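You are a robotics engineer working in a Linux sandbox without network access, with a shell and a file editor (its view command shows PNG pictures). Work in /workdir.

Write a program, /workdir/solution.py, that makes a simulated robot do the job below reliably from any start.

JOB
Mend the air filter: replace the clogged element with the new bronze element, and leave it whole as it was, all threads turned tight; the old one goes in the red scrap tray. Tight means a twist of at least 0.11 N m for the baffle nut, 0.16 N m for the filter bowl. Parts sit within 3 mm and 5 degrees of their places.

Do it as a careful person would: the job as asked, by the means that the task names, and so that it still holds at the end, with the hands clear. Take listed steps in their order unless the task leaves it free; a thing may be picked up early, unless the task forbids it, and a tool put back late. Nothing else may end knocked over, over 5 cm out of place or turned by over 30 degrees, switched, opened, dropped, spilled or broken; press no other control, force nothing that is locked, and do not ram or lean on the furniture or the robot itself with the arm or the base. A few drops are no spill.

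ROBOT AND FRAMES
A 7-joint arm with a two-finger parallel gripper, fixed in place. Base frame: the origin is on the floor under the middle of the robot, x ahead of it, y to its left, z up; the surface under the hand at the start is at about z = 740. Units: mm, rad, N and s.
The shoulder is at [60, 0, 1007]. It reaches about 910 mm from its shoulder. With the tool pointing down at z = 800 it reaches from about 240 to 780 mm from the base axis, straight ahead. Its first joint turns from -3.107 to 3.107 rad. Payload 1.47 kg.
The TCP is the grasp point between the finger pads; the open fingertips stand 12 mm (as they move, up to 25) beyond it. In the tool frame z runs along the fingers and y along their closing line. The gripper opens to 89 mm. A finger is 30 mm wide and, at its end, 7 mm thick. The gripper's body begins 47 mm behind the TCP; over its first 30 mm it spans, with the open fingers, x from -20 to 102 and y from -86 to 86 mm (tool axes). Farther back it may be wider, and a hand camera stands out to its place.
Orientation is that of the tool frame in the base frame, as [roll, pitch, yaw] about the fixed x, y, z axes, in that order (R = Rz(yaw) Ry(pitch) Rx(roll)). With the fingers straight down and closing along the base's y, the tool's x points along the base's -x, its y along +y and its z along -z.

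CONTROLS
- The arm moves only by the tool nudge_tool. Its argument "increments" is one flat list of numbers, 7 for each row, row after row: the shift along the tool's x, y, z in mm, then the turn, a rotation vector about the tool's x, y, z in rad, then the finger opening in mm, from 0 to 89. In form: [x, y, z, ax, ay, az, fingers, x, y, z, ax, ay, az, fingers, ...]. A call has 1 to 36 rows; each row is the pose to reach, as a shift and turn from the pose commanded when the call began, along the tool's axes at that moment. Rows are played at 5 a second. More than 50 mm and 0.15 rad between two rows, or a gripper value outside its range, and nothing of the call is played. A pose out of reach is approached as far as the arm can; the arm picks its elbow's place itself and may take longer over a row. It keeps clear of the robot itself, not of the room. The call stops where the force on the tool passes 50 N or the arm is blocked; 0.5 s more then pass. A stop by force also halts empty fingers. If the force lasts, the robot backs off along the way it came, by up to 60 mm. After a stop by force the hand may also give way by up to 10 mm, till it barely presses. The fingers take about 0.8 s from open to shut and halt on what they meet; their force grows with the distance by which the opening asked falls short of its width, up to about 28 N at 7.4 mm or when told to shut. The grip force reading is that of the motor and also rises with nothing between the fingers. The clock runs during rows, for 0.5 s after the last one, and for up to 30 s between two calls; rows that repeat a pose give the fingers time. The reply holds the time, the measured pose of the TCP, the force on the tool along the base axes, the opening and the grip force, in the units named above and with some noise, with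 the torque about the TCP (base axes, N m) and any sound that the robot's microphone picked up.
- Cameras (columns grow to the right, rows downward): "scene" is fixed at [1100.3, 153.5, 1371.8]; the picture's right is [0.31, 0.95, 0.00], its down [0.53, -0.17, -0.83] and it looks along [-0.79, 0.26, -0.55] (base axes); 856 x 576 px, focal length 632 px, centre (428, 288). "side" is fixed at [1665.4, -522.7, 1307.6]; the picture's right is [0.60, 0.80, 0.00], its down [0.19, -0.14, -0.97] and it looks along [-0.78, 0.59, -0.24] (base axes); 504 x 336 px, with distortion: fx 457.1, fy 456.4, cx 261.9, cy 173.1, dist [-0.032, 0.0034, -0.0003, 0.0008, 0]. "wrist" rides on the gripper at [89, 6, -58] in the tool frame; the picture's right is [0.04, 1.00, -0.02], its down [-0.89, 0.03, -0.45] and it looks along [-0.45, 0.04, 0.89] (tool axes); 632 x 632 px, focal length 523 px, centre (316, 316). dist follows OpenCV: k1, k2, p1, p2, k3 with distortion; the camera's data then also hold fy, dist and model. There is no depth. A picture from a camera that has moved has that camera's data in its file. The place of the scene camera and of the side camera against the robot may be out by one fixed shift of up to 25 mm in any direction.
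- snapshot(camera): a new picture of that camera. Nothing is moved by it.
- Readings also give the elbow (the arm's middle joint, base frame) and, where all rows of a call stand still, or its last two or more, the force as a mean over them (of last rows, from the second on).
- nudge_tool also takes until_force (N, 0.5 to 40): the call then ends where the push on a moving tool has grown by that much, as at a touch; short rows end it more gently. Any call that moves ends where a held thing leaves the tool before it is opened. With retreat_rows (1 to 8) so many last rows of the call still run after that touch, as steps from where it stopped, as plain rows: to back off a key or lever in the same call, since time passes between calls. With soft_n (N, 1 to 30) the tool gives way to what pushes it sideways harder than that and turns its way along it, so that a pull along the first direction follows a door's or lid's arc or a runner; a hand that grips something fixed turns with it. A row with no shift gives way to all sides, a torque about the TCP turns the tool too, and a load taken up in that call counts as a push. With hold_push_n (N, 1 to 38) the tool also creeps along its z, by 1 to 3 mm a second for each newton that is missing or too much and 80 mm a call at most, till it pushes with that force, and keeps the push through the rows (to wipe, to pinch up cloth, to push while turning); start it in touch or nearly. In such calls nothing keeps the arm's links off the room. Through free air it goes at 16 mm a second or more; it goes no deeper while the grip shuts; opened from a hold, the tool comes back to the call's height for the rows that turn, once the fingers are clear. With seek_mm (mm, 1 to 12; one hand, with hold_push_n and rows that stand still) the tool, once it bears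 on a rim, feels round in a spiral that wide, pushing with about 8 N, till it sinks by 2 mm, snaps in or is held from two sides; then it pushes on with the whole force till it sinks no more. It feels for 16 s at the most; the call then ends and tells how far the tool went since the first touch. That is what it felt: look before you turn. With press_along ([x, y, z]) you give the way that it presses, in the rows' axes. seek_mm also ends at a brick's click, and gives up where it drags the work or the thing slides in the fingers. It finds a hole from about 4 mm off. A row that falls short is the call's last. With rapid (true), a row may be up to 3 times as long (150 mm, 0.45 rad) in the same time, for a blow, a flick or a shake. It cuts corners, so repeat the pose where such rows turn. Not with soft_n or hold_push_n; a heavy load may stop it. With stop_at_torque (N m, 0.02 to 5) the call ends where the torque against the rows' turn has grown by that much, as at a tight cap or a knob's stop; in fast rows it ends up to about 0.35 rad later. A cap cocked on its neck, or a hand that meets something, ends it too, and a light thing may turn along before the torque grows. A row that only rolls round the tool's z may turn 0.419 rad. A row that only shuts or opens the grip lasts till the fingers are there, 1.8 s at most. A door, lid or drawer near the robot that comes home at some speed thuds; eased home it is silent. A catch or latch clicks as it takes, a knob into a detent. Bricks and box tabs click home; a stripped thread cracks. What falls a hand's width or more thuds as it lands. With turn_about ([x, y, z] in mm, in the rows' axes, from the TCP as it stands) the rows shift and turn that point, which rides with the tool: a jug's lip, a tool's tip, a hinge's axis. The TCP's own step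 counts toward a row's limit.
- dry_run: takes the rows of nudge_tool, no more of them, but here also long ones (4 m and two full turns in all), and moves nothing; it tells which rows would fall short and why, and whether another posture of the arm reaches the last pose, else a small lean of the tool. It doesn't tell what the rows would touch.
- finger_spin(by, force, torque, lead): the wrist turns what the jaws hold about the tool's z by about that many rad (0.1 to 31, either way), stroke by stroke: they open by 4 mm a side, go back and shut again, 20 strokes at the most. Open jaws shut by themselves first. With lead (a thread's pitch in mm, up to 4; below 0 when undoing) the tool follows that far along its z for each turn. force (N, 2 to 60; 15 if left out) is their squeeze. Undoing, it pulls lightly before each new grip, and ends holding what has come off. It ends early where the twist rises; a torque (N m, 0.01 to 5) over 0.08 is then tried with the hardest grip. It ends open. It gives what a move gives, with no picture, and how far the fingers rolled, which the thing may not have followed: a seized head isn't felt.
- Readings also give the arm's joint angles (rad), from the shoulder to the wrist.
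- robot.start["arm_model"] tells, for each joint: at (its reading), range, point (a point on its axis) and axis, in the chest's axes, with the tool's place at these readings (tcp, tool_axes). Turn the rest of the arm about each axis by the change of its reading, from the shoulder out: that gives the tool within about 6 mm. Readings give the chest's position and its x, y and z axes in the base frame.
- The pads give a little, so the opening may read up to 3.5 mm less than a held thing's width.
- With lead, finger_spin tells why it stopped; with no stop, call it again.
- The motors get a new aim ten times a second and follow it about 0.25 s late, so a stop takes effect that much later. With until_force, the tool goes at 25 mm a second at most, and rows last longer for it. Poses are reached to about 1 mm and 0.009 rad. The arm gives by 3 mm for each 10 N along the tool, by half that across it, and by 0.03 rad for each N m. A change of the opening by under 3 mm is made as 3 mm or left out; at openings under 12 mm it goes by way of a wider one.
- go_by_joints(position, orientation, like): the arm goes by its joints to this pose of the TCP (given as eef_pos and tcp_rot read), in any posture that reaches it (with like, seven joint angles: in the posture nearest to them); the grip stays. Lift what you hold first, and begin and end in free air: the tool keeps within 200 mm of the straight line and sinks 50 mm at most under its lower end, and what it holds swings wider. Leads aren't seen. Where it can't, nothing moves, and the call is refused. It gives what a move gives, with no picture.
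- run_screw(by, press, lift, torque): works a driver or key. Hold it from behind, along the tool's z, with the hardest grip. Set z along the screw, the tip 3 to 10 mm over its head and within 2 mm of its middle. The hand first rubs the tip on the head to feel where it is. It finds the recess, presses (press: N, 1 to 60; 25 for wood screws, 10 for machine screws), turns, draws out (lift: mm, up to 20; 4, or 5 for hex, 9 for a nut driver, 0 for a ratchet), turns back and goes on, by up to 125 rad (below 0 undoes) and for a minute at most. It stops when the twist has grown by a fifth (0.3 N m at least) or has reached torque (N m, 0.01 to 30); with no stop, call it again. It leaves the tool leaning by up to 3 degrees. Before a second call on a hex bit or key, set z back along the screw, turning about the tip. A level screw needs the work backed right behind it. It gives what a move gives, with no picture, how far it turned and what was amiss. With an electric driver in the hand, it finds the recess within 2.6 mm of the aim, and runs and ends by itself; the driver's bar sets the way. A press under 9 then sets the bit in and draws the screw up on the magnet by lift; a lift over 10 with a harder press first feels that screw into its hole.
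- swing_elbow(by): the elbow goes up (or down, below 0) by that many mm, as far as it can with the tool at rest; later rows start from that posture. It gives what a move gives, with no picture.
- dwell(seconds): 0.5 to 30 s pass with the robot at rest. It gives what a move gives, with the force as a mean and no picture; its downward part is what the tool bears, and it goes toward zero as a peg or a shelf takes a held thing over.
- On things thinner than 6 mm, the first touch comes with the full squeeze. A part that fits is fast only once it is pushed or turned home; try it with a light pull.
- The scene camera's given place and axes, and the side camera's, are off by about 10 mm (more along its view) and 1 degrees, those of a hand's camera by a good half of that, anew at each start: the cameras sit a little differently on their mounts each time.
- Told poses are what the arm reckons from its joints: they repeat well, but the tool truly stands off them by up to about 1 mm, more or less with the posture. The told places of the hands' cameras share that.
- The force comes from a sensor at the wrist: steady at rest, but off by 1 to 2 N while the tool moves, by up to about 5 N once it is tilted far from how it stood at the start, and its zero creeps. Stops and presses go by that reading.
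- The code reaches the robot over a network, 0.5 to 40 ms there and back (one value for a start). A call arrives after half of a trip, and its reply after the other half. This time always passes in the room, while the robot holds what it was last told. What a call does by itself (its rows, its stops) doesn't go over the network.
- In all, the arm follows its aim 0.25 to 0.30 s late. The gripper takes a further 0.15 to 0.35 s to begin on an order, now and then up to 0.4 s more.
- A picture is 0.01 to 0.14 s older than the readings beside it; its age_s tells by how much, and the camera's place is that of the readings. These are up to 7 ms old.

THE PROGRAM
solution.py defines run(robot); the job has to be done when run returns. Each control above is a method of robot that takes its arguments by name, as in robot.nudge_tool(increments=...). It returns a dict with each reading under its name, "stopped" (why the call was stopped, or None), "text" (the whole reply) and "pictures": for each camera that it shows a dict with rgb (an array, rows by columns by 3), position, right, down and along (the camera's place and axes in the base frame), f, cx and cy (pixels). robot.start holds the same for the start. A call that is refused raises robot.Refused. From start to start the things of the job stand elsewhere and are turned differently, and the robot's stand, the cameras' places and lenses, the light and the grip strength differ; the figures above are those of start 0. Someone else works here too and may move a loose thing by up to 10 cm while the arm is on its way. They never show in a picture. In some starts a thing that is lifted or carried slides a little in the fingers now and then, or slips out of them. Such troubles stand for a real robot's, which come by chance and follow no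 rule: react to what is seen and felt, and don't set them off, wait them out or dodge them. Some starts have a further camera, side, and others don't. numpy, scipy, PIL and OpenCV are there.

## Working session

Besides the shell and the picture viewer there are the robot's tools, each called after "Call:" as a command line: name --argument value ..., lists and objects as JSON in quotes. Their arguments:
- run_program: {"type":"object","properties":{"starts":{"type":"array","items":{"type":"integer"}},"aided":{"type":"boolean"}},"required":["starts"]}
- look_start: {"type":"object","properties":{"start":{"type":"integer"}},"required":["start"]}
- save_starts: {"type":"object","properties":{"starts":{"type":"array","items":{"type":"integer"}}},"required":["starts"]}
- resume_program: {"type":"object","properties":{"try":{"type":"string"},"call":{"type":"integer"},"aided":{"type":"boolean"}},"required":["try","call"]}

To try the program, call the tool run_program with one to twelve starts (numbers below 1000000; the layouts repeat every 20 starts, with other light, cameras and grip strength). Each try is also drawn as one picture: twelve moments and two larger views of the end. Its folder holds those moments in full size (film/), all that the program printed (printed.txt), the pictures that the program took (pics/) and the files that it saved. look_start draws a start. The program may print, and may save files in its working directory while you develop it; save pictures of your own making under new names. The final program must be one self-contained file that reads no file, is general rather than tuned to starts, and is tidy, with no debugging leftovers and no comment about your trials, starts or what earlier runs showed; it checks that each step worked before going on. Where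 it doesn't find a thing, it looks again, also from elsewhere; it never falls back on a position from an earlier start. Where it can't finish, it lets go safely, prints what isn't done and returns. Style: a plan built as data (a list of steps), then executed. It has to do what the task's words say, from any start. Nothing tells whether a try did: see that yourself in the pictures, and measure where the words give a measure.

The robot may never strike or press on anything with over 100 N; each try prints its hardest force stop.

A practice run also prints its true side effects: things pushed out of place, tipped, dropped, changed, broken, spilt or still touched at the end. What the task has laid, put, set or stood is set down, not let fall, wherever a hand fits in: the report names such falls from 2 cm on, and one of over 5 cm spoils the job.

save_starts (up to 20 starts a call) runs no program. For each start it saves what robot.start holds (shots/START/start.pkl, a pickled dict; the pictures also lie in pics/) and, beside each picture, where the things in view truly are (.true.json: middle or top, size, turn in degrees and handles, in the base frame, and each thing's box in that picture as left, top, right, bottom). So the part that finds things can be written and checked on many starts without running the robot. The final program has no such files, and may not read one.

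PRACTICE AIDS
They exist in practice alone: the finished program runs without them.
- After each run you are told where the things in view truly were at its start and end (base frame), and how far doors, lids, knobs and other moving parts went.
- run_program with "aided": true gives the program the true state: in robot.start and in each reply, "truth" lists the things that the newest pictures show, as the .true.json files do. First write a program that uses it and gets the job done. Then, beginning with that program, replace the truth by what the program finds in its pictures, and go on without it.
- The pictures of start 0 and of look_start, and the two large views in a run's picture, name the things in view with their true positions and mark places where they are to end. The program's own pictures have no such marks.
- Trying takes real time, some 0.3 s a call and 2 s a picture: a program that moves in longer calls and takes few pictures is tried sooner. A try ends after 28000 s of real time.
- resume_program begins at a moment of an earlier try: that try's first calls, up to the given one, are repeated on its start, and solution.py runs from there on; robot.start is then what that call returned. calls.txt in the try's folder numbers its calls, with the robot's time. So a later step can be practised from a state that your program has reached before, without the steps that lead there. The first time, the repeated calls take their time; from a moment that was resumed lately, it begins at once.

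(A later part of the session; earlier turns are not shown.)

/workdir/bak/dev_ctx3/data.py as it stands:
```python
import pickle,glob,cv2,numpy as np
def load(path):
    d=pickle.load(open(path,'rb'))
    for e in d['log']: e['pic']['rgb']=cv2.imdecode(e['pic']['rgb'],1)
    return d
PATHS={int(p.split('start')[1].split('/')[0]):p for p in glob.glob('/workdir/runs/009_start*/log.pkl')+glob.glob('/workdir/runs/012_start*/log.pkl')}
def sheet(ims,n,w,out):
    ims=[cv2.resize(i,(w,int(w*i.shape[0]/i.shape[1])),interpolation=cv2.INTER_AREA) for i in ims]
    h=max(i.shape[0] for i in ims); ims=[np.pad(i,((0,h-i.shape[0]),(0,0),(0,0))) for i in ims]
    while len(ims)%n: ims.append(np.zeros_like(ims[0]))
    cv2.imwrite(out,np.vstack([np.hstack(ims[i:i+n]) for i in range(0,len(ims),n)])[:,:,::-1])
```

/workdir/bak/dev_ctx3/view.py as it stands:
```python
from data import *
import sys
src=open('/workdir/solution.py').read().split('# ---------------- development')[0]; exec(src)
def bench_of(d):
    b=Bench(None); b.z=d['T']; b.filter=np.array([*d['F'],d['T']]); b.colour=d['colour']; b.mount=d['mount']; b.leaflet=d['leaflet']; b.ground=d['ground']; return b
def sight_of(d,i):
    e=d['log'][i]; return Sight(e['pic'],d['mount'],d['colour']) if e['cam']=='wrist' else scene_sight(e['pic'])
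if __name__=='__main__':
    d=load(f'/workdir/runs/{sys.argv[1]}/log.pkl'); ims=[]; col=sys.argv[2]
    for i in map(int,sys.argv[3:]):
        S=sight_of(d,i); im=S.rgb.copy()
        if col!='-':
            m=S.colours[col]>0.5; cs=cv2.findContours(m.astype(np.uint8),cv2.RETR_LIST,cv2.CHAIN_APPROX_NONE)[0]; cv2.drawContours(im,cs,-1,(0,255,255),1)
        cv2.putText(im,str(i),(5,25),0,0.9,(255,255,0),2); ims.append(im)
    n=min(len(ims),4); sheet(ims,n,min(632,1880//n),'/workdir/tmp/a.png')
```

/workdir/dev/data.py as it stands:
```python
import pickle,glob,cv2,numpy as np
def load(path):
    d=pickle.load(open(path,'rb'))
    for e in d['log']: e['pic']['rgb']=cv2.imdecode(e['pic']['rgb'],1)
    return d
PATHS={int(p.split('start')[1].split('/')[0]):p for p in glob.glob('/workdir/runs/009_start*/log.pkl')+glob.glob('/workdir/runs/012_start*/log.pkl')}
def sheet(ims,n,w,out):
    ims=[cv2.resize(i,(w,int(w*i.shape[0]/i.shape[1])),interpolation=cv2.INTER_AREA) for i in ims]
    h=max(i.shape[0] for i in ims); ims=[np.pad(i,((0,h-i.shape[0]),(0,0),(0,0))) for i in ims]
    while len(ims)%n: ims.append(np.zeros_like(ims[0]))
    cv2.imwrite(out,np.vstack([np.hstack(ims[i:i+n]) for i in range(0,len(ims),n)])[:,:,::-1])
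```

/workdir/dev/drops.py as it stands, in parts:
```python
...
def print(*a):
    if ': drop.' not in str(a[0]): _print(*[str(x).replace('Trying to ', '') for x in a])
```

```bash
cd /workdir && cat dev/p6_job.py; cat dev/debug.py dev/drops.py dev/tr.sh
```

```text
LOW_LEAN = -0.6  # a lying part is taken at this lean, and stood up at a quarter turn more


def grips(part, pose):
    """Stances in which the jaws close across a part's axis, clear of what it rests on."""
    yaws = all_round(pose.foot) if pose.tilt < 0.1 else [pose.bearing, pose.bearing + math.pi]
    for yaw, lean in itertools.product(yaws, (LOW_LEAN, 0) if pose.tilt > 0.9 else (0, 0.3, 0.6)):
        tcp = pose.foot + pose.axis * min(part.grip, 0.75 * part.height + 20 * abs(lean))
        floor = part.lowest(pose) + 2 + FINGERTIP * math.cos(lean) + 15 * abs(math.sin(lean))
        yield Stance(at_height(tcp, max(tcp[2], floor)), yaw, lean)


@dataclass
class Hold:
    """How a part sits in the jaws, and so how to set it down."""
    part: Part
    lean: float        # the hand's lean for setting it down
    base: np.ndarray   # the point that then meets the bench, in the tool's axes
    stands: bool       # whether it then stands, or still lies

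    @classmethod
    def of(cls, part, pose, stance):
        x, _, z = pose.axis @ stance.tool
        lean = round(math.atan2(x, -z), 2)
        if -0.65 < lean < 1.1:
            return cls(part, lean, (pose.foot - stance.tcp) @ stance.tool, True)
        return cls(part, stance.lean, (part.lowest(pose) - stance.tcp[2]) * stance.tool[2], False)

    @property
    def upright(self):
        return self.stands and not self.lean

    def over(self, point, yaw):
        return Stance(point - tool_axes(yaw, self.lean) @ self.base, yaw, self.lean)


class Mechanic:
    """The steps of the job. Each finds out how things stand, so it can be tried again."""

    def __init__(self, robot):
        self.arm = Arm(robot)
        self.bench = Bench(self.arm)
        self.hold = None
        self.fallen = None  # the part that last left the fingers without being set down

    def survey(self):
        self.bench.survey()

    def set_aside(self, part):
        """If a part is on the filter, take it off and stand it on the bench."""
        bench = self.bench
        if bench.on_filter(bench.locate(part)):
            self.pick(part)
            self.park()
            require(not bench.on_filter(bench.locate(part)), f"the {part.name} is still on the filter")

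    def scrap(self, part):
        """Set a part down in the scrap tray, unless that has been done."""
        bench, fallen, self.fallen = self.bench, self.fallen, None
        bench.locate_tray()
        if not bench.in_tray(bench.locate(part)) or fallen == part:
            self.take(part)
            self.set_down(lambda: at_height(bench.tray.mean(0), bench.z + 4))
            bench.locate_tray()
            require(bench.in_tray(bench.locate(part)), f"the {part.name} isn't in the tray")

    def mount(self, part):
        """Bring a part from the bench to its place on the filter, and screw it tight if it has a thread."""
        self.set_aside(part)
        self.take(part)
        self.lower_onto_filter()
        if part.lead:
            self.tighten(part)
        self.let_go()
        self.check_seat(part)

    def withdraw(self):
        """Let go of anything held, setting it down somewhere else than here, and raise the hand."""
        arm, bench = self.arm, self.bench
        if self.hold and arm.holds(self.hold.part):
            bench.ground = bench.ground[apart(bench.ground, arm.tcp) > 50]
            self.park()
        elif self.hold:
            self.fallen = self.hold.part
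            bench.places[self.fallen] = Pose(at_height(arm.tcp, bench.z), UP)
        if arm.tcp[2] < bench.z + 200 or not arm.opening:
            self.let_go()

    def take(self, part):
        """Get a part upright into the upright hand, if need be by way of a better place."""
        self.pick(part)
        for _ in range(3):
            if not self.hold.upright:
                self.park()
                self.bench.locate(part)
                self.pick(part)
        require(self.hold.upright, f"the {part.name} doesn't stay upright")

    def choose_grip(self, part):
        """The best stance for gripping a part where it was just seen, and the pose that it is meant for."""
        pose = self.bench.places[part]
        if part.lead and self.bench.on_filter(pose):
            pose = self.bench.seated(part)
        ways_up = [pose]
        if pose.tilt > 0.9 and len(part.pieces) == 1:
            ways_up.append(Pose(pose.foot + pose.axis * part.height, -pose.axis))
        meant = {grip: way for way in ways_up for grip in grips(part, way)}

        def cost(grip):
            hold = Hold.of(part, meant[grip], grip)
            return 30 * (not hold.upright) + 25 * (not hold.stands)

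        grip = self.bench.roomiest(meant, self.arm.opening, part, cost)
        require(not grip.overreach, f"the {part.name} is out of reach")
        return grip, meant[grip]

    def pick(self, part):
        """Grip a part, unscrew it if it is on its thread, and lift it."""
        arm, bench = self.arm, self.bench
        arm.opening = part.width + 24
        grip, pose = self.choose_grip(part)
        threaded = part.lead and bench.on_filter(pose)
        watched = not threaded and not grip.lean
        bench.travel(grip.raised(70))
        if watched:
            seen = bench.refit(part, pose, [bench.sight()])
            require(seen.outlined, f"the {part.name} isn't where it was")
            grip, pose = grip.shifted(part.middle(seen) - part.middle(pose)), seen
        arm.settle(grip.raised(50))
        if arm.move(grip, step=5, touch=6):
            require(arm.tcp[2] < grip.tcp[2] + 8, f"the fingers met something at the {part.name}")
            grip = grip.at_height(arm.tcp[2] + 1.5)
        arm.settle(grip)
        if watched:
            require(fit(part, [bench.sight()], pose, 2.5, 1, 0.1).outlined, f"the {part.name} isn't between the fingers")
        if threaded:
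            self.unscrew(part)
        else:
            arm.set_fingers(0)
        require(arm.holds(part), f"the fingers missed the {part.name}")
        self.hold = Hold.of(part, pose, grip)
        del bench.places[part]
        require(not arm.move(arm.stance.raised(20), step=4, touch=20), f"the {part.name} doesn't come free")
        self.check_hold()

    def check_hold(self):
        require(self.arm.holds(self.hold.part), f"the {self.hold.part.name} slipped out of the fingers")

    def spin(self, part, way, **options):
        """Give a part up to two turns on (way 1) or off (-1). Returns why that stopped, and the mm gained."""
        stop = self.arm.call("finger_spin", by=12.5 * way, force=28, lead=way * part.lead, **options)
        self.arm.opening = 0 if "come off" in stop else part.width + 12
        return stop, abs(self.arm.reply["fingers rolled"]) * part.lead / math.tau

    def line_up(self, part, gap, yaw):
        """Put the open fingers back round a part that is about that far from its seat."""
        gap = np.clip(gap, 0, part.travel)
        self.arm.settle(Stance(self.bench.seated(part).foot + UP * (part.grip + gap), yaw))

    def unscrew(self, part):
        """Turn a part until it has come off its thread; it is then still held."""
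        arm, gap = self.arm, 0.0
        for _ in range(10):
            stop, gained = self.spin(part, -1)
            if "come off" in stop:
                return
            gap += gained
            self.line_up(part, gap, azimuth(arm.tcp) if stop else arm.stance.yaw)
            if stop:  # it binds: ease it back a little
                arm.set_fingers(0)
                arm.play([[0, 0, 0.1 * k, 0, 0, 0.33 * k] for k in (1, 2, 3)], stop_at_torque=0.3)
        raise Mishap(f"the {part.name} doesn't come off its thread")

    def tighten(self, part):
        gap = part.travel
        for _ in range(8):
            stop, gained = self.spin(part, 1, torque=part.twist)
            gap -= gained
            if stop or gap < -4:
                break
            self.line_up(part, gap, self.arm.stance.yaw)
        require("rose to the torque" in stop, f"the {part.name} doesn't get tight")
        require(gap < 0.3 * part.travel, f"the {part.name} jams on its thread")

    def carry_to(self, point, height):
        """Carry the held part to that high over a point, and look. Returns the stance for setting it there."""
        bench, hold = self.bench, self.hold
        stances = [hold.over(point, yaw) for yaw in all_round(point)]
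        if not hold.stands:
            stances = [replace(stance, lean=LOW_LEAN) for stance in stances]
        yaw = bench.roomiest(stances, hold.part.width + 20).yaw
        bench.travel(hold.over(point, yaw).raised(height), hang=math.hypot(*hold.base, hold.part.radius))
        self.check_hold()
        sight = bench.sight()
        bench.take_stock(sight, but=hold.part)
        if hold.upright:
            foot = self.arm.tcp + self.arm.tool @ hold.base
            seen = fit_standing(hold.part, [sight], foot - UP * 5, 0.5, rise=14)
            if seen.outlined and abs(foot[2] - seen.foot[2]) > 2:
                hold.base[2] += foot[2] - seen.foot[2]
        return hold.over(point, yaw)

    def park(self):
        self.set_down(lambda: self.bench.free_spot(self.hold.part))

    def set_down(self, choose):
        """Set the held part down at the point that choose gives, once a look shows that it still does."""
        arm, part = self.arm, self.hold.part
        for _ in range(4):
            point = choose()
            stance = self.carry_to(point, 130)
            if apart(choose(), point) < 15:
                break
        require(not arm.move(stance.raised(16), step=8, touch=5), "something is in the way")
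        require(arm.move(stance.raised(-14), step=1.5, touch=3), f"nothing bears the {part.name}")
        self.check_hold()
        self.bench.places[part] = Pose(point, UP)
        self.let_go()

    def let_go(self):
        """Open the fingers and lift them clear."""
        arm, self.hold = self.arm, None
        if not arm.opening:
            arm.set_fingers(min(arm.reply["grip_width"] + 20, OPEN))
        arm.move(arm.stance.raised(70), step=15)
        arm.opening = OPEN

    def lower_onto_filter(self):
        """Lower the held part over the stud until it rests on its seat or on the start of its thread."""
        arm, part = self.arm, self.hold.part
        rest = self.bench.seated(part).foot + UP * part.travel
        stance = self.carry_to(rest, 132 - part.seat - part.travel)
        if not arm.move(stance.raised(12), step=5, touch=4):
            arm.settle(stance.raised(12))
            arm.move(stance.raised(-10), step=1, touch=3)
        self.check_hold()
        if arm.tcp[2] > stance.tcp[2] + 1.5:
            arm.play(np.zeros((10, 6)), hold_push_n=6, seek_mm=5)
        else:
            arm.play(np.zeros((5, 6)), hold_push_n=6)
        self.check_hold()
        require(np.all(abs(arm.tcp - stance.tcp) < 3), f"the {part.name} doesn't go on")
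        self.bench.places[part], self.hold = Pose(rest, UP), None

    def check_seat(self, part):
        """See from two sides that a part sits where it belongs."""
        bench, seat = self.bench, self.bench.seated(part).foot
        sights = [bench.sight_from(seat, roll, part.seat + part.height + 80) for roll in (-1.2, 1.2)]
        pose = fit_standing(part, sights, seat + UP * part.travel / 2, 8, rise=part.travel / 2 + 3)
        require(pose.convincing, f"the {part.name} isn't on the filter")
        bench.places[part] = pose
        error = pose.foot - seat
        require(apart(error, 0) < 2 and abs(error[2]) < 3, f"the {part.name} sits {error.round(1)} mm off its place")


@dataclass(frozen=True)
class Step:
    goal: str
    action: Callable
    parts: tuple = ()


PLAN = [
    Step("find the filter and map the bench", Mechanic.survey),
    Step("unscrew the filter bowl and stand it aside", Mechanic.set_aside, (BOWL,)),
    Step("unscrew the baffle nut and lay it aside", Mechanic.set_aside, (NUT,)),
    Step("put the clogged element in the scrap tray", Mechanic.scrap, (OLD,)),
    Step("seat the bronze element", Mechanic.mount, (NEW,)),
    Step("screw the baffle nut on tight", Mechanic.mount, (NUT,)),
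    Step("screw the filter bowl on tight", Mechanic.mount, (BOWL,)),
    Step("see that the clogged element is still in the tray", Mechanic.scrap, (OLD,)),
    Step("take the hand clear", Mechanic.withdraw),
]
ATTEMPTS = 5


def attempt(mechanic, step):
    """Do one step; if it goes wrong, free the hand safely and return False."""
    try:
        step.action(mechanic, *step.parts)
        return True
    except (Mishap, mechanic.arm.robot.Refused) as trouble:
        print(f"Trying to {step.goal}: {trouble}.")
    for _ in range(ATTEMPTS):
        try:
            mechanic.withdraw()
            break
        except (Mishap, mechanic.arm.robot.Refused) as trouble:
            print(f"Freeing the hand: {trouble}.")
    return False


def run(robot):
    mechanic = Mechanic(robot)
    for number, step in enumerate(PLAN):
        if not any(attempt(mechanic, step) for _ in range(ATTEMPTS) if not mechanic.hold):
            print("Not done:", "; ".join(rest.goal for rest in PLAN[number:]))
            return
    print("The filter is mended.")


# ---------------- development hooks (not part of the final program) ----------------
import pickle as _pk, traceback as _tb, sys as _sys
_TRUTH, _LOG, _LINES, _REF, _POS = {}, [], [], {}, {}
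_M = [None]
def _say(*a, show=False):
    line = ' '.join(str(np.round(x, 1)) if isinstance(x, (np.ndarray, float)) else str(x) for x in a)
    _LINES.append(line)
    if show: print(line)
def _foot(name):
    t = _TRUTH.get(name)
    return None if t is None else np.array([*t['centre'][:2], t['foot_top_z'][0]], float)
def _note(rep):
    t = rep.get('truth')
    if t:
        for th in (t['things'] if isinstance(t, dict) else t): _TRUTH[th['name']] = th
_call = Arm.call
def _dcall(self, control, **kw):
    stop = _call(self, control, **kw); _note(self.reply); r = self.reply; m = _M[0]
    who = _who()
    extra = {k: v for k, v in kw.items() if k != 'increments'}
    _say(f"{r['time']:.1f}", control, '>'.join(who), extra or '', self.tcp - [0, 0, m.bench.z], 'w', r['grip_width'], r['grasp_force'], 'F', r['wrist_force'], 'Tz', r['wrist_torque'][2], 'j', self.joints[[0,1,2,4,5,6]], 'ln%.1f' % self.stance.lean, r.get('fingers rolled', ''), stop)
    if 'hold_push_n' in kw: _say('     ', ' | '.join(l for l in r['text'].split('\n') if not l.startswith(('time','eef','tcp','wrist_','joint','elbow','chest','grip_w','grasp_f','truth')))[:300])
    _watch(self, r)
    return stop
def _watch(self, rep):
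    m = _M[0]; r = self.reply
    t = rep.get('truth') or []
    for t in (t['things'] if isinstance(t, dict) else t):
        n = t['name']; c = np.array(t.get('centre', t.get('top')), float)
        if m.hold and m.hold.part.name == n:
            _POS.pop(n, None)
            if 'pictures' not in rep or not rep['pictures']: continue
            if not m.hold.stands: continue
            o = self.tool.T @ (c - self.tcp) - (m.hold.base - np.array([-math.sin(m.hold.lean), 0, math.cos(m.hold.lean)]) * m.hold.part.height / 2)
            _say('   in hand', n, o, 'tilt', t['tilt'], 't', r['time'], show=np.linalg.norm(o) > 3.5 or t['tilt'] > 2)
        elif rep.get('pictures'):
            if n in _POS and apart(c, _POS[n]) > 6: _say('MOVED', n, _POS[n], c, 'tilt', t.get('tilt'), 't', r['time'], 'tcp', self.tcp, show=True)
            _POS[n] = c
def _who(): return [f.name for f in _tb.extract_stack()[:-2] if f.name not in ('play', 'call', 'run', '<module>', '<genexpr>', 'attempt', '_run', 'picture', '<listcomp>', 'wrapped', '_run_code', '_run_module_as_main', '_run_module_code', 'run_path', 'picture_from', 'sight_from', 'sight')][-3:]
def _picture(self, camera='wrist'):
        rep = self.robot.snapshot(camera=camera); _note(rep); r = self.reply; m = _M[0]; who = _who()
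        pic = dict(rep['pictures'][camera]); pic['rgb'] = cv2.imencode('.jpg', pic['rgb'], [cv2.IMWRITE_JPEG_QUALITY, 98, cv2.IMWRITE_JPEG_SAMPLING_FACTOR, cv2.IMWRITE_JPEG_SAMPLING_FACTOR_444])[1]
        _LOG.append(dict(tag='>'.join(who), cam=camera, pic=pic, p=self.tcp, R=self.tool, w=r['grip_width'], known=dict(_TRUTH), time=r['time'], held=m.hold and m.hold.part.name))
        _say('   picture', len(_LOG) - 1, camera, '>'.join(who))
        _watch(self, rep)
        return rep['pictures'][camera]
Arm.call = _dcall; Arm.picture = _picture
_fit = fit
def fit(part, sights, guess, *a, **k):
    pose = _fit(part, sights, guess, *a, **k); t = _TRUTH.get(part.name)
    _say('   fit', _who()[-2:], part.name, len(sights), pose.foot, 'tilt %.0f' % math.degrees(pose.tilt), 'score %.2f' % pose.score, int(pose.outlined) + int(pose.convincing), *(('err', pose.foot + pose.axis * part.height / 2 - t['centre'], t['tilt']) if t else ()))
    return pose
_run = run
def run(robot):
    _note(robot.start)
    init = Mechanic.__init__
    def wrapped(self, robot): init(self, robot); _M[0] = self
    Mechanic.__init__ = wrapped
    try: _run(robot)
    except Exception: print(_tb.format_exc()[-700:])
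    finally:
        b = _M[0].bench
        if 'filter bowl' in _TRUTH and b.filter is not None:
            e = [e for e in _LOG if 'bronze element' in e['known']][0]['known']
            print('filter err', np.round(b.filter[:2] - e['filter bowl']['centre'][:2], 1), 'z err', round(b.z - e['bronze element']['foot_top_z'][0], 1), 'time', _M[0].arm.reply['time'], 'pics', len(_LOG))
        open('trace.txt', 'w').write('\n'.join(_LINES))
        _pk.dump(dict(log=_LOG, T=b.z, F=None if b.filter is None else b.filter[:2], mount=b.mount, colour=b.colour, leaflet=b.leaflet, ground=b.ground, tray=b.tray), open('log.pkl', 'wb'))
# fault injection: drop the part once in each step
_RNG = [None]; _DROP = [None]; _DONE = set()
_attempt = attempt
def attempt(mechanic, step):
    if _RNG[0] is None: _RNG[0] = np.random.default_rng(int(np.asarray(mechanic.arm.robot.start['pictures']['wrist']['rgb']).sum()))
    _DROP[0] = None
    if step.parts and step.goal not in _DONE and not step.goal.startswith('see'):
        _DONE.add(step.goal); _DROP[0] = _RNG[0].uniform(-0.15, 1.25)
    _say('STEP', step.goal)
    return _attempt(mechanic, step)
_carry = Mechanic.carry_to
def _dcarry(self, point, height):
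    if _DROP[0] is not None and self.hold.upright:
        k, _DROP[0] = np.clip(_DROP[0], 0, 1), None
        arm, rng, part = self.arm, _RNG[0], self.hold.part
        spot = arm.tcp + (point - arm.tcp) * k
        lean = rng.choice([0.0, 0.15, 0.3]) * rng.choice([-1, 1])
        self.bench.travel(Stance(at_height(spot, self.bench.z + 135 + part.grip), azimuth(spot) + rng.uniform(-1.5, 1.5), lean), hang=part.grip + 8)
        if apart(spot, self.bench.filter) > 130 and rng.random() < 0.5: arm.move(arm.stance.raised(-60), step=10, touch=4)
        arm.set_fingers(part.width + 12); arm.set_fingers(0); arm.call('dwell', seconds=2); arm.picture('scene'); arm.picture()
        t = _TRUTH[part.name]
        _say('DROP', part.name, 'at', (arm.tcp - self.bench.filter).round(), 'lean', float(lean), '->', (np.array(t['centre']) - self.bench.filter).round(), 'tilt', t['tilt'], 't', arm.reply['time'], show=True)
        raise Mishap('drop')
    return _carry(self, point, height)
Mechanic.carry_to = _dcarry
_print = print
def print(*a):
    if ': drop.' not in str(a[0]): _print(*[str(x).replace('Trying to ', '') for x in a])
#!/bin/bash
# tr.sh run from to
grep -n "" /workdir/runs/$1/trace.txt | sed -n "$2,$3p" | grep -v "settle>move\|travel>move" | sed 's/nudge_tool //; s/_run_module_as_main>//; s/; the commanded.*//; s/the force on the tool changed by as much as was asked/TOUCH/; s/until_force/uf/' | cut -c1-${4:-210}
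```

```bash
cd /workdir && ls runs | tail -30; grep -h "finger_spin\|line_up" runs/024_start0/trace.txt | cut -c1-230 | head -40; cat dev/j3.py
```

```text
012_start7
012_start8
012_start9
013_start100
013_start112
014_start100
014_start112
015_start121
015_start123
015_start125
015_start128
015_start131
015_start135
015_start136
015_start137
015_start138
015_start139
016_start138
017_start123
018_start138
019_start138
020_start138
021_start138
022_start138
023_start138
024_start0
024_start18
024_start3
024_start8
025_start138
132.3 finger_spin pick>unscrew>spin {'by': -12.5, 'force': 28, 'lead': -2.0} [323.  411.5 119.5] w 64.0 0.2 F [0.1, 0.2, -0.3] Tz 0.0 j [ 0.1  0.3  1.  -0.4  0.9 -2.7] ln-0.0 -12.5 
133.2 nudge_tool line_up>settle>move  [323.6 412.7 118.8] w 64.5 0.1 F [0.2, 0.2, -0.4] Tz 0.0 j [ 0.1  0.4  1.  -0.4  0.9 -2.7] ln-0.0  
151.3 finger_spin pick>unscrew>spin {'by': -12.5, 'force': 28, 'lead': -2.0} [323.3 411.3 124.6] w 50.7 27.2 F [0.3, 0.2, -1.1] Tz 0.0 j [ 0.   0.4  1.  -0.4  0.9 -3. ] ln0.0 -3.5 it has come off its thread and is still held
266.9 finger_spin pick>unscrew>spin {'by': -12.5, 'force': 28, 'lead': -1.25} [323.  412.3 129.5] w 52.5 0.1 F [0.2, 0.2, -0.2] Tz 0.0 j [-1.5 -0.2  2.5  0.2  0.9 -2.8] ln0.0 -12.2 
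267.8 nudge_tool line_up>settle>move  [322.9 412.3 128.5] w 46.3 0.1 F [0.2, 0.1, -0.2] Tz 0.0 j [-1.5 -0.2  2.5  0.2  0.9 -2.8] ln0.0  
330.1 finger_spin pick>unscrew>spin {'by': -12.5, 'force': 28, 'lead': -1.25} [323.2 412.1 130.6] w 52.5 0.1 F [0.1, -0.1, -0.3] Tz 0.0 j [-1.5 -0.2  2.5  0.2  0.9 -2.7] ln0.0 -9.2 
331.0 nudge_tool line_up>settle>move  [323.  412.1 130.7] w 46.3 0.1 F [0.3, 0.0, -0.3] Tz 0.0 j [-1.5 -0.2  2.5  0.2  0.9 -2.6] ln0.0  
393.5 finger_spin pick>unscrew>spin {'by': -12.5, 'force': 28, 'lead': -1.25} [323.4 412.4 132.8] w 52.5 0.0 F [0.2, 0.0, -0.3] Tz 0.0 j [-1.5 -0.2  2.5  0.2  0.9 -2.6] ln-0.0 -9.4 
395.0 nudge_tool line_up>settle>move  [323.2 412.4 131.8] w 46.3 0.0 F [0.5, 0.0, -0.5] Tz 0.0 j [-1.5 -0.2  2.5  0.2  0.9 -2.6] ln-0.0  
417.3 finger_spin pick>unscrew>spin {'by': -12.5, 'force': 28, 'lead': -1.25} [323.  411.8 138. ] w 35.1 27.7 F [0.2, 0.4, -0.5] Tz 0.0 j [-1.5 -0.2  2.5  0.2  0.9 -2.6] ln0.0 -3.1 it has come off its thread and is still held
811.5 finger_spin mount>tighten>spin {'by': 12.5, 'force': 28, 'lead': 1.25, 'torque': 0.2} [323.8 412.3 131.5] w 51.5 0.1 F [0.4, -0.1, -0.7] Tz 0.0 j [ 0.5  0.2  0.6 -0.2  0.8 -0. ] ln0.0 12.5 
813.0 nudge_tool line_up>settle>move  [322.4 411.7 131.4] w 45.5 0.0 F [0.5, 0.1, -0.5] Tz 0.0 j [ 0.5  0.2  0.6 -0.2  0.9 -0.1] ln-0.0  
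814.0 nudge_tool line_up>settle>move  [322.9 412.8 130.5] w 45.5 0.0 F [0.6, 0.1, -0.3] Tz 0.0 j [ 0.5  0.2  0.6 -0.2  0.9 -0.1] ln-0.0  
868.4 finger_spin mount>tighten>spin {'by': 12.5, 'force': 28, 'lead': 1.25, 'torque': 0.2} [322.9 411.9 127.7] w 51.2 0.1 F [0.1, 0.5, -0.3] Tz 0.0 j [ 0.5  0.2  0.5 -0.1  0.8 -0.1] ln0.0 12.5 
869.9 nudge_tool line_up>settle>move  [323.  412.1 128.5] w 46.3 0.1 F [0.4, 0.2, -0.6] Tz 0.0 j [ 0.5  0.2  0.5 -0.1  0.8 -0.1] ln0.0  
924.3 finger_spin mount>tighten>spin {'by': 12.5, 'force': 28, 'lead': 1.25, 'torque': 0.2} [323.1 411.8 126. ] w 51.5 0.0 F [0.4, 0.3, -0.7] Tz 0.0 j [ 0.5  0.2  0.5 -0.1  0.8 -0.2] ln0.0 12.5 
925.8 nudge_tool line_up>settle>move  [322.9 412.4 126.2] w 46.3 0.0 F [0.3, 0.3, -0.7] Tz 0.0 j [ 0.5  0.2  0.5 -0.1  0.8 -0.2] ln0.0  
939.2 finger_spin mount>tighten>spin {'by': 12.5, 'force': 28, 'lead': 1.25, 'torque': 0.2} [323.3 412.7 126.2] w 51.5 0.1 F [0.4, 0.3, -0.7] Tz 0.0 j [ 0.5  0.2  0.5 -0.1  0.8  0.1] ln0.0 0.2 the twist at the wrist rose to the to
import re,sys,math
for r in sys.argv[1:]:
    print('==',r); last=None; prev=None; n=0
    for l in open(f'/workdir/runs/{r}/trace.txt'):
        m=re.match(r'([\d.]+) (\w+) (\S+) .*?\[ *(-?[\d.]+) +(-?[\d.]+) +(-?[\d.]+) *\] w.* j \[(.*?)\]',l)
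        if not m: continue
        j=[float(x) for x in m[7].split()]; x,y,z=map(float,m.group(4,5,6))
        cur='r%.0f a%.2f z%.0f j %s'%(math.hypot(x-60,y),math.atan2(y,x-60),z,[j[0],j[1],j[2],j[5]])
        if last is None or abs(j[2]-last)>0.25:
            n+=1
            if n<16: print(m[1],m[3][-28:],prev,'->',cur)
        last=j[2]; prev=cur
```

```bash
cd /workdir && for r in 024_start0 024_start3 024_start8 024_start18; do echo $r; grep -h -B1 "finger_spin" runs/$r/trace.txt | grep -v "^--" | sed -E 's/^([0-9.]+) (\w+) (\S+).* j (\[[^]]*\]) ln\S+ ?(\S*).*/\1 \2 \4 \5/' | paste - - | cut -c1-170 | head -12; done
```

```text
024_start0
77.7 nudge_tool [ 0.7  0.2  0.3 -0.1  0.8  0.2] 	132.3 finger_spin [ 0.1  0.3  1.  -0.4  0.9 -2.7] -12.5
133.2 nudge_tool [ 0.1  0.4  1.  -0.4  0.9 -2.7] 	151.3 finger_spin [ 0.   0.4  1.  -0.4  0.9 -3. ] -3.5
204.5 nudge_tool [-1.5 -0.2  2.5  0.2  0.8 -0. ] 	266.9 finger_spin [-1.5 -0.2  2.5  0.2  0.9 -2.8] -12.2
267.8 nudge_tool [-1.5 -0.2  2.5  0.2  0.9 -2.8] 	330.1 finger_spin [-1.5 -0.2  2.5  0.2  0.9 -2.7] -9.2
331.0 nudge_tool [-1.5 -0.2  2.5  0.2  0.9 -2.6] 	393.5 finger_spin [-1.5 -0.2  2.5  0.2  0.9 -2.6] -9.4
395.0 nudge_tool [-1.5 -0.2  2.5  0.2  0.9 -2.6] 	417.3 finger_spin [-1.5 -0.2  2.5  0.2  0.9 -2.6] -3.1
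      mean force: [-1.02, -2.74, 5.92]	811.5 finger_spin [ 0.5  0.2  0.6 -0.2  0.8 -0. ] 12.5
814.0 nudge_tool [ 0.5  0.2  0.6 -0.2  0.9 -0.1] 	868.4 finger_spin [ 0.5  0.2  0.5 -0.1  0.8 -0.1] 12.5
869.9 nudge_tool [ 0.5  0.2  0.5 -0.1  0.8 -0.1] 	924.3 finger_spin [ 0.5  0.2  0.5 -0.1  0.8 -0.2] 12.5
925.8 nudge_tool [ 0.5  0.2  0.5 -0.1  0.8 -0.2] 	939.2 finger_spin [ 0.5  0.2  0.5 -0.1  0.8  0.1] 0.2
024_start3
73.8 nudge_tool [ 1.   0.2  0.7 -0.2  0.8  0.2] 	127.3 finger_spin [ 0.5  0.5  1.3 -0.6  0.9 -2.6] -12.5
130.1 nudge_tool [ 0.5  0.5  1.3 -0.6  0.9 -2.6] 	147.9 finger_spin [ 0.5  0.5  1.4 -0.6  1.  -2.9] -3.5
204.4 nudge_tool [-0.8 -0.2  2.5  0.1  0.8  0. ] 	267.2 finger_spin [-0.8 -0.2  2.5  0.1  0.9 -2.8] -12.2
268.6 nudge_tool [-0.8 -0.2  2.5  0.1  0.8 -2.8] 	330.8 finger_spin [-1.3 -0.1  3.   0.   0.8 -2.5] -6.1
333.2 nudge_tool [-1.2 -0.1  3.   0.   0.9 -2.5] 	404.6 finger_spin [-0.8 -0.2  2.5  0.1  0.9 -2.6] -12.5
407.4 nudge_tool [-0.8 -0.2  2.5  0.1  0.9 -2.6] 	482.1 finger_spin [-0.9 -0.1  2.6  0.1  0.9 -2.6] -8.4
024_start8
77.9 nudge_tool [ 0.  -0.1  0.1  0.   0.7 -0.1] 	130.8 finger_spin [ 0.2 -0.2 -0.2 -0.   0.8 -2.7] -12.0
182.2 nudge_tool [-0.2 -0.2  0.3  0.1  0.8 -0.2] 	250.6 finger_spin [-0.  -0.2  0.1  0.   0.8 -0.1] -12.5
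251.6 nudge_tool [-0.  -0.2  0.1  0.   0.8 -0.1] 	318.6 finger_spin [ 0.  -0.2  0.1  0.   0.8  0. ] -12.5
319.6 nudge_tool [ 0.  -0.2  0.1  0.   0.8  0. ] 	371.7 finger_spin [ 0.3 -0.2 -0.2 -0.   0.8 -2.7] -12.2
024_start18
72.4 nudge_tool [ 1.1  0.1  0.5 -0.1  0.8  0.2] 	125.8 finger_spin [ 0.4  0.3  1.2 -0.4  0.8 -2.7] -12.5
126.7 nudge_tool [ 0.4  0.3  1.2 -0.4  0.8 -2.7] 	144.6 finger_spin [ 0.3  0.4  1.3 -0.5  0.9 -2.9] -3.5
```

```bash
cd /workdir && for r in 015_start125 015_start128 015_start139 015_start123; do echo "== $r"; head -c 900 runs/$r/printed.txt; n=$(grep -n " w [0-2]\.[0-9] 2[0-9]" runs/$r/trace.txt | grep -v feel_height | awk -F: '$1>120{print $1}' | head -1); echo; echo line $n; [ -n "$n" ] && grep -n "" runs/$r/trace.txt | sed -n "$((n-5)),$((n+1))p" | cut -c1-170; done
```

```text
== 015_start125
Trying to seat the bronze element: the arm stopped: stopped in row 4: the held thing left the tool; the commanded pose is now the measured one.
The filter is mended.
filter err [ 0.4 -0.5] z err 0.3 time 935.8 pics 47

line
== 015_start128
   in hand baffle nut [-1.1 -0.4 -4.2] tilt 0 t 566.1
Trying to seat the bronze element: the arm stopped: stopped in row 5: the held thing left the tool; the commanded pose is now the measured one.
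Trying to seat the bronze element: the bronze element isn't between the fingers.
Trying to seat the bronze element: the bronze element isn't between the fingers.
Trying to seat the bronze element: the bronze element isn't between the fingers.
Not done: seat the bronze element; screw the baffle nut on tight; screw the filter bowl on tight; see that the clogged element is still in the tray; take the hand clear
filter err [0.7 0.9] z err 0.7 time 709.5 pics 36

line 201
196:635.5 nudge_tool take>settle>move  [ 426.6 -129.2   44.3] w 52.8 0.0 F [0.2, -0.6, 0.4] Tz -0.0 j7 0.5  
197:   picture 24 wrist mount>take
198:   fit bronze element 1 [ 426.9 -129.1  742.7] tilt 0 score 1.16 True [ 0.9 -0.1  0.7]
199:637.0 nudge_tool mount>take>set_fingers  [ 426.5 -129.2   44.2] w 29.2 26.2 F [0.2, -0.6, 0.4] Tz -0.0 j7 0.5  
200:638.7 nudge_tool mount>take>move {'until_force': 25} [ 426.  -129.5   64.1] w 28.8 26.6 F [0.3, -0.3, -0.7] Tz -0.0 j7 0.5  
201:640.0 nudge_tool carry_to>travel>move  [ 426.  -129.6  172. ] w 0.0 21.4 F [-0.1, -0.1, -0.1] Tz -0.0 j7 0.6  stopped in row 5: the held thing left the tool; the comm
202:641.5 nudge_tool withdraw>let_go>set_fingers  [ 425.8 -129.7  172. ] w 48.8 0.1 F [0.0, -0.5, 0.3] Tz -0.0 j7 0.6  
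== 015_start139
Trying to unscrew the baffle nut and lay it aside: the arm stopped: stopped in row 7: the held thing left the tool; the commanded pose is now the measured one.
The filter is mended.
filter err [ 0.9 -1.2] z err 0.3 time 1041.3 pics 47

line
== 015_start123
   in hand filter bowl [-13.3  -0.4  18.5] tilt 41 t 729.1
Trying to screw the filter bowl on tight: the filter bowl doesn't go on.
   in hand filter bowl [-14.6  -0.2  16.7] tilt 47 t 739.5
Freeing the hand: nothing bears the filter bowl.
   in hand filter bowl [-14.5  -0.1  16.9] tilt 47 t 750.7
Freeing the hand: nothing bears the filter bowl.
   in hand filter bowl [-14.3  -0.2  16.8] tilt 47 t 760.6
Freeing the hand: nothing bears the filter bowl.
   in hand filter bowl [-14.2  -0.   16.6] tilt 47 t 769.0
   in hand filter bowl [-15.2   0.4  16.5] tilt 47 t 774.8
   in hand filter bowl [-15.2  -0.4  17.1] tilt 46 t 780.3
   in hand filter bowl [-14.7   0.3  16.6] tilt 47 t 784.9
   in hand filter bowl [-14.9  -0.1  16.9] tilt 47 t 792.6
   in hand filter bowl [-14.7  -0.4  16.5] tilt 47 t 796.4
   in hand filter bowl [-14.7   0.   16.3] tilt 47 t 802.0
   in hand filter bowl [-14.7  
line
```

```bash
cd /workdir && for r in 015_start125 015_start139; do echo "== $r"; n=$(grep -n "left the tool" runs/$r/trace.txt | head -1 | cut -d: -f1); grep -n "" runs/$r/trace.txt | sed -n "$((n-4)),$((n+14))p" | cut -c1-170; done; grep -n "in hand filter bowl" runs/015_start123/trace.txt | head -3; n=$(grep -n "in hand filter bowl.*tilt 41" runs/015_start123/trace.txt | head -1 | cut -d: -f1);  grep -n "" runs/015_start123/trace.txt | sed -n "$((n-14)),$((n+1))p" | cut -c1-190; grep -n "in hand baffle" runs/015_start128/trace.txt
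```

```text
== 015_start125
190:   fit bronze element 1 [ 408.  -256.1  730.3] tilt 0 score 1.09 True [ 0.  -0.1  0.3]
191:512.2 nudge_tool mount>take>set_fingers  [ 407.6 -256.6   43.9] w 28.3 27.9 F [-0.3, -0.4, 0.0] Tz 0.0 j7 -0.0  
192:514.0 nudge_tool mount>take>move {'until_force': 25} [ 408.3 -256.7   64.5] w 28.3 28.1 F [-0.3, -0.4, -1.0] Tz 0.0 j7 0.0  
193:515.5 nudge_tool carry_to>travel>move  [ 407.6 -257.   172. ] w 28.3 28.1 F [-0.1, -0.4, -0.9] Tz 0.0 j7 0.1  
194:516.7 nudge_tool carry_to>travel>move  [ 429.1 -169.6  172.7] w 0.0 17.3 F [-0.1, -0.3, 0.0] Tz 0.0 j7 0.1  stopped in row 4: the held thing left the tool; the comman
195:518.1 nudge_tool withdraw>let_go>set_fingers  [ 429.  -169.5  172.3] w 48.7 0.0 F [-0.2, -0.4, -0.1] Tz 0.0 j7 0.1  
196:519.9 nudge_tool withdraw>let_go>move  [ 429.2 -169.   242.5] w 48.7 0.1 F [0.0, -0.3, -0.3] Tz 0.0 j7 0.2  
197:521.4 nudge_tool withdraw>move  [ 429.1 -169.1  260.4] w 88.8 0.0 F [-0.1, -0.3, -0.1] Tz 0.0 j7 0.2  
198:522.6 nudge_tool locate>travel>move  [ 456.2 -182.6  260.4] w 88.8 0.1 F [-0.2, -0.2, 0.1] Tz 0.0 j7 0.0  
199:523.8 nudge_tool travel>settle>move  [ 456.  -182.3  214.6] w 88.8 0.0 F [-0.1, -0.1, 0.1] Tz 0.0 j7 0.0  
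200:   picture 25 wrist mount>locate
201:   fit baffle nut 1 [ 582.6 -150.   730.3] tilt 0 score 0.04 False [-8.4 -5.   0.3]
202:   fit filter bowl 1 [401.4 114.9 730.3] tilt 0 score 0.00 False [ 2.4 -4.1  0.3]
203:   fit bronze element 1 [ 425.3 -172.9  730.3] tilt 0 score 0.06 False [ 7.3 49.1  0.3]
204:   fit bronze element 1 [454.  -47.3 782.8] tilt 0 score 0.19 False [ 36.  174.7  52.8]
205:   fit bronze element 1 [ 417.9 -222.5  730.3] tilt 0 score 1.11 True [-0.1 -0.5  0.3]
206:   fit bronze element 1 [ 437.8 -213.8  745. ] tilt 90 score 0.66 False [19.8  8.2 15. ]
207:527.0 nudge_tool locate>travel>move  [ 414.  -222.2  215.1] w 88.8 0.1 F [0.0, -0.1, -0.1] Tz 0.0 j7 0.9  
208:528.0 nudge_tool travel>settle>move  [ 414.  -222.2  200.1] w 88.8 0.0 F [-0.2, -0.2, -0.1] Tz 0.0 j7 1.0  
== 015_start139
131:495.9 nudge_tool travel>settle>move  [306.1 558.6 156.3] w 34.0 23.3 F [0.4, 0.4, 0.1] Tz -0.0 j7 0.9  
132:   picture 17 wrist set_aside>park>set_down
133:   in hand baffle nut [ 0.8 -0.6 -2.4] tilt 0 t 495.9
134:   fit filter bowl 1 [ 20.1 434.1 735.3] tilt 0 score 0.00 False [ 2.1 -4.9  0.3]
135:498.8 nudge_tool park>set_down>move {'until_force': 5} [306.1 558.6 104.6] w 0.0 17.6 F [0.9, 0.1, 0.3] Tz -0.0 j7 0.9  stopped in row 7: the held thing left the tool
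136:500.3 nudge_tool withdraw>let_go>set_fingers  [306.  558.5 104.3] w 53.7 0.0 F [0.7, 0.3, 0.1] Tz -0.0 j7 0.9  
137:502.1 nudge_tool withdraw>let_go>move  [306.6 558.8 174.7] w 53.7 0.1 F [0.4, 1.0, 0.0] Tz -0.0 j7 0.9  
138:503.4 nudge_tool withdraw>move  [306.6 558.2 259.7] w 88.8 0.0 F [0.4, 0.5, -0.3] Tz -0.0 j7 0.9  
139:506.4 nudge_tool locate>travel>move  [317.8 586.9 259.9] w 88.8 0.0 F [0.3, 0.2, 0.0] Tz -0.0 j7 -0.2  
140:507.5 nudge_tool travel>settle>move  [317.8 585.6 215.3] w 88.8 0.0 F [0.2, 0.3, -0.4] Tz -0.0 j7 -0.3  
141:   picture 18 wrist set_aside>locate
142:   fit filter bowl 1 [ 28.4 453.7 735.3] tilt 0 score 0.06 False [10.4 14.7  0.3]
143:   fit baffle nut 1 [302.7 558.1 735.3] tilt 0 score 1.04 True [-0.3 -0.9  0.3]
144:   fit baffle nut 1 [167.1 446.8 824.9] tilt 0 score 0.26 False [-135.9 -112.2   89.9]
145:509.2 nudge_tool locate_tray>travel>move  [317.9 585.3 240.2] w 88.8 0.0 F [-0.3, 0.8, -0.1] Tz -0.0 j7 -0.3  
146:511.1 nudge_tool locate_tray>travel>move  [466.9 532.2 239.1] w 88.8 0.1 F [0.7, 0.7, 0.0] Tz -0.0 j7 -0.2  
147:512.1 nudge_tool travel>settle>move  [466.8 532.2 240.3] w 88.8 0.1 F [0.6, 0.5, -0.1] Tz -0.0 j7 -0.2  
148:   picture 19 wrist scrap>locate_tray
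149:515.1 nudge_tool locate>travel>move  [184.8 488.7 239.8] w 88.8 0.1 F [0.3, 0.8, -0.1] Tz -0.0 j7 -0.1  
73:   in hand filter bowl [0.  0.4 0.1] tilt 0 t 133.5
284:   in hand filter bowl [-13.3  -0.4  18.5] tilt 41 t 729.1
292:   in hand filter bowl [-14.6  -0.2  16.7] tilt 47 t 739.5
270:716.8 nudge_tool mount>take>move {'until_force': 8} [-122.7  347.4   90.4] w 75.6 0.0 F [-0.8, 0.1, 0.2] Tz 0.0 j7 0.1  
271:717.6 nudge_tool take>settle>move  [-122.8  347.5   90.6] w 75.6 0.0 F [-0.8, 0.2, 0.3] Tz 0.0 j7 0.1  
272:718.3 nudge_tool take>settle>move  [-122.8  347.5   90.5] w 75.6 0.1 F [-0.8, 0.2, 0.1] Tz 0.0 j7 0.1  
273:719.1 nudge_tool take>settle>move  [-122.8  347.5   90.5] w 75.6 0.0 F [-0.8, 0.1, 0.1] Tz 0.0 j7 0.1  
274:   picture 36 wrist mount>take
275:   fit filter bowl 1 [-122.5  347.3  743.9] tilt 0 score 0.80 True [ 0.5  0.3 -0.1]
276:721.1 nudge_tool mount>take>set_fingers  [-122.9  347.5   90.6] w 52.0 21.9 F [-0.9, 0.1, 0.2] Tz 0.0 j7 0.2  
277:722.9 nudge_tool mount>take>move {'until_force': 25} [-123.   346.8  110.5] w 52.0 22.2 F [-0.9, 0.1, -0.5] Tz 0.0 j7 0.2  
278:724.2 nudge_tool carry_to>travel>move  [-122.3  347.4  196.2] w 52.0 22.0 F [-0.5, 0.1, -0.4] Tz 0.0 j7 0.2  
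279:726.2 nudge_tool carry_to>travel>move  [ -9.8 469.3 195.9] w 50.8 19.8 F [-1.2, -2.6, 0.7] Tz 0.0 j7 0.1  
280:727.2 nudge_tool travel>settle>move  [ -9.9 471.1 195.7] w 50.8 19.9 F [0.1, -2.9, 0.8] Tz 0.0 j7 0.1  
281:728.1 nudge_tool travel>settle>move  [-11.8 470.9 196.3] w 50.8 19.9 F [-0.1, -0.8, 0.9] Tz 0.0 j7 0.1  
282:729.1 nudge_tool travel>settle>move  [-10.3 470.1 195.7] w 50.8 19.3 F [-0.9, 0.2, -0.4] Tz 0.0 j7 0.1  
283:   picture 37 wrist mount>lower_onto_filter
284:   in hand filter bowl [-13.3  -0.4  18.5] tilt 41 t 729.1
285:730.2 nudge_tool mount>lower_onto_filter>move {'until_force': 4} [-10.3 470.1 194.1] w 50.8 20.0 F [-1.0, 0.1, -0.3] Tz 0.0 j7 0.1  stopped in row 2: the force on the tool changed by as 
129:   in hand baffle nut [-1.1 -0.4 -4.2] tilt 0 t 566.1
```

```bash
cd /workdir && grep -h "DROP" runs/024_*/printed.txt; python3 - <<'E'
import json,glob,collections
c=collections.Counter()
for f in glob.glob('shots/*/pics/*scene*.true.json'):
    t=json.load(open(f)); t=t['things'] if isinstance(t,dict) else t
    for x in t: c[x['name']]+=1
print(c)
E
cat dev/view.py
```

```text
DROP filter bowl at [-164.    5.  202.] lean -0.3 -> [-140. -100.   27.] tilt 93 t 167.6
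DROP baffle nut at [ 40. -72. 161.] lean 0.2 -> [159. -92.   7.] tilt 0 t 432.1
DROP bronze element at [  0.   0. 165.] lean 0.3 -> [ 1. -0. 79.] tilt 0 t 561.9
DROP baffle nut at [159. -91. 101.] lean -0.2 -> [143. -89.   7.] tilt 0 t 722.2
DROP filter bowl at [ 204. -133.  201.] lean -0.3 -> [ 811. -936. -713.] tilt 93 t 159.7
DROP filter bowl at [146. -56. 141.] lean -0.3 -> [ 224. -113.   27.] tilt 93 t 167.1
DROP baffle nut at [108.  93. 100.] lean 0.0 -> [112.  85.   7.] tilt 0 t 501.5
DROP clogged element at [ 11.   1. 166.] lean 0.3 -> [173.  22.  14.] tilt 90 t 549.7
DROP filter bowl at [  78. -132.  141.] lean 0.3 -> [  93. -150.   52.] tilt 0 t 151.2
DROP baffle nut at [-63. 149. 101.] lean -0.0 -> [-49. 158.   6.] tilt 0 t 388.9
DROP clogged element at [  0.  -0. 166.] lean -0.3 -> [ -5.  13. 111.] tilt 50 t 449.8
Counter({'bronze element': 20, 'baffle nut': 20, 'filter bowl': 20, 'clogged element': 20, 'red scrap tray': 20, 'scrap tray': 10, 'filter leaflet': 2})
from data import *
import sys
exec(''.join(open('/workdir/dev/'+f).read() for f in 'p0_head.py p1_parts.py p2_view.py p3_vision.py p4_arm.py p5_bench.py p6_job.py'.split()))
PARTS={p.name:p for p in (BOWL,NUT,OLD,NEW)}
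def bench_of(d):
    b=Bench(None); b.z=d['T']; b.filter=np.array([*d['F'],d['T']]); b.colour=d['colour']; b.mount=d['mount']; b.leaflet=d['leaflet']; b.ground=d['ground']; b.tray=d.get('tray'); return b
def sight_of(d,i):
    e=d['log'][i]; return Sight(e['pic'],d['mount'],d['colour']) if e['cam']=='wrist' else scene_sight(e['pic'])
def draw(s,part,pose,k=1.5):
    im=cv2.resize(s.rgb,None,fx=3,fy=3,interpolation=cv2.INTER_CUBIC); pts=[]
    old=s.edge_at
    def spy(p,t): pts.append(s.project(p)[0]); return old(p,t)
    s.edge_at=spy; likeness(part,s,pose.foot[None],pose.axis[None]); del s.edge_at
    P=np.concatenate(pts)*3+1; r=np.ptp(P,axis=0).max()*k/2
    for u in P: cv2.circle(im,(int(u[0]),int(u[1])),max(1,int(r/120)),(0,255,0),-1)
    c=(P.min(0)+P.max(0))/2
    return cv2.getRectSubPix(im,(int(2*r),int(2*r)),tuple(map(float,c)))
if __name__=='__main__':
    d=load(f'/workdir/runs/{sys.argv[1]}/log.pkl'); ims=[]; col=sys.argv[2]
    for i in map(int,sys.argv[3:]):
        S=sight_of(d,i); im=S.rgb.copy()
        if col!='-':
            m=S.colours[col]>0.5; cs=cv2.findContours(m.astype(np.uint8),cv2.RETR_LIST,cv2.CHAIN_APPROX_NONE)[0]; cv2.drawContours(im,cs,-1,(0,255,255),1)
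        cv2.putText(im,str(i),(5,25),0,0.9,(255,255,0),2); ims.append(im)
    n=min(len(ims),4); sheet(ims,n,min(632,1880//n),'/workdir/tmp/a.png')
```

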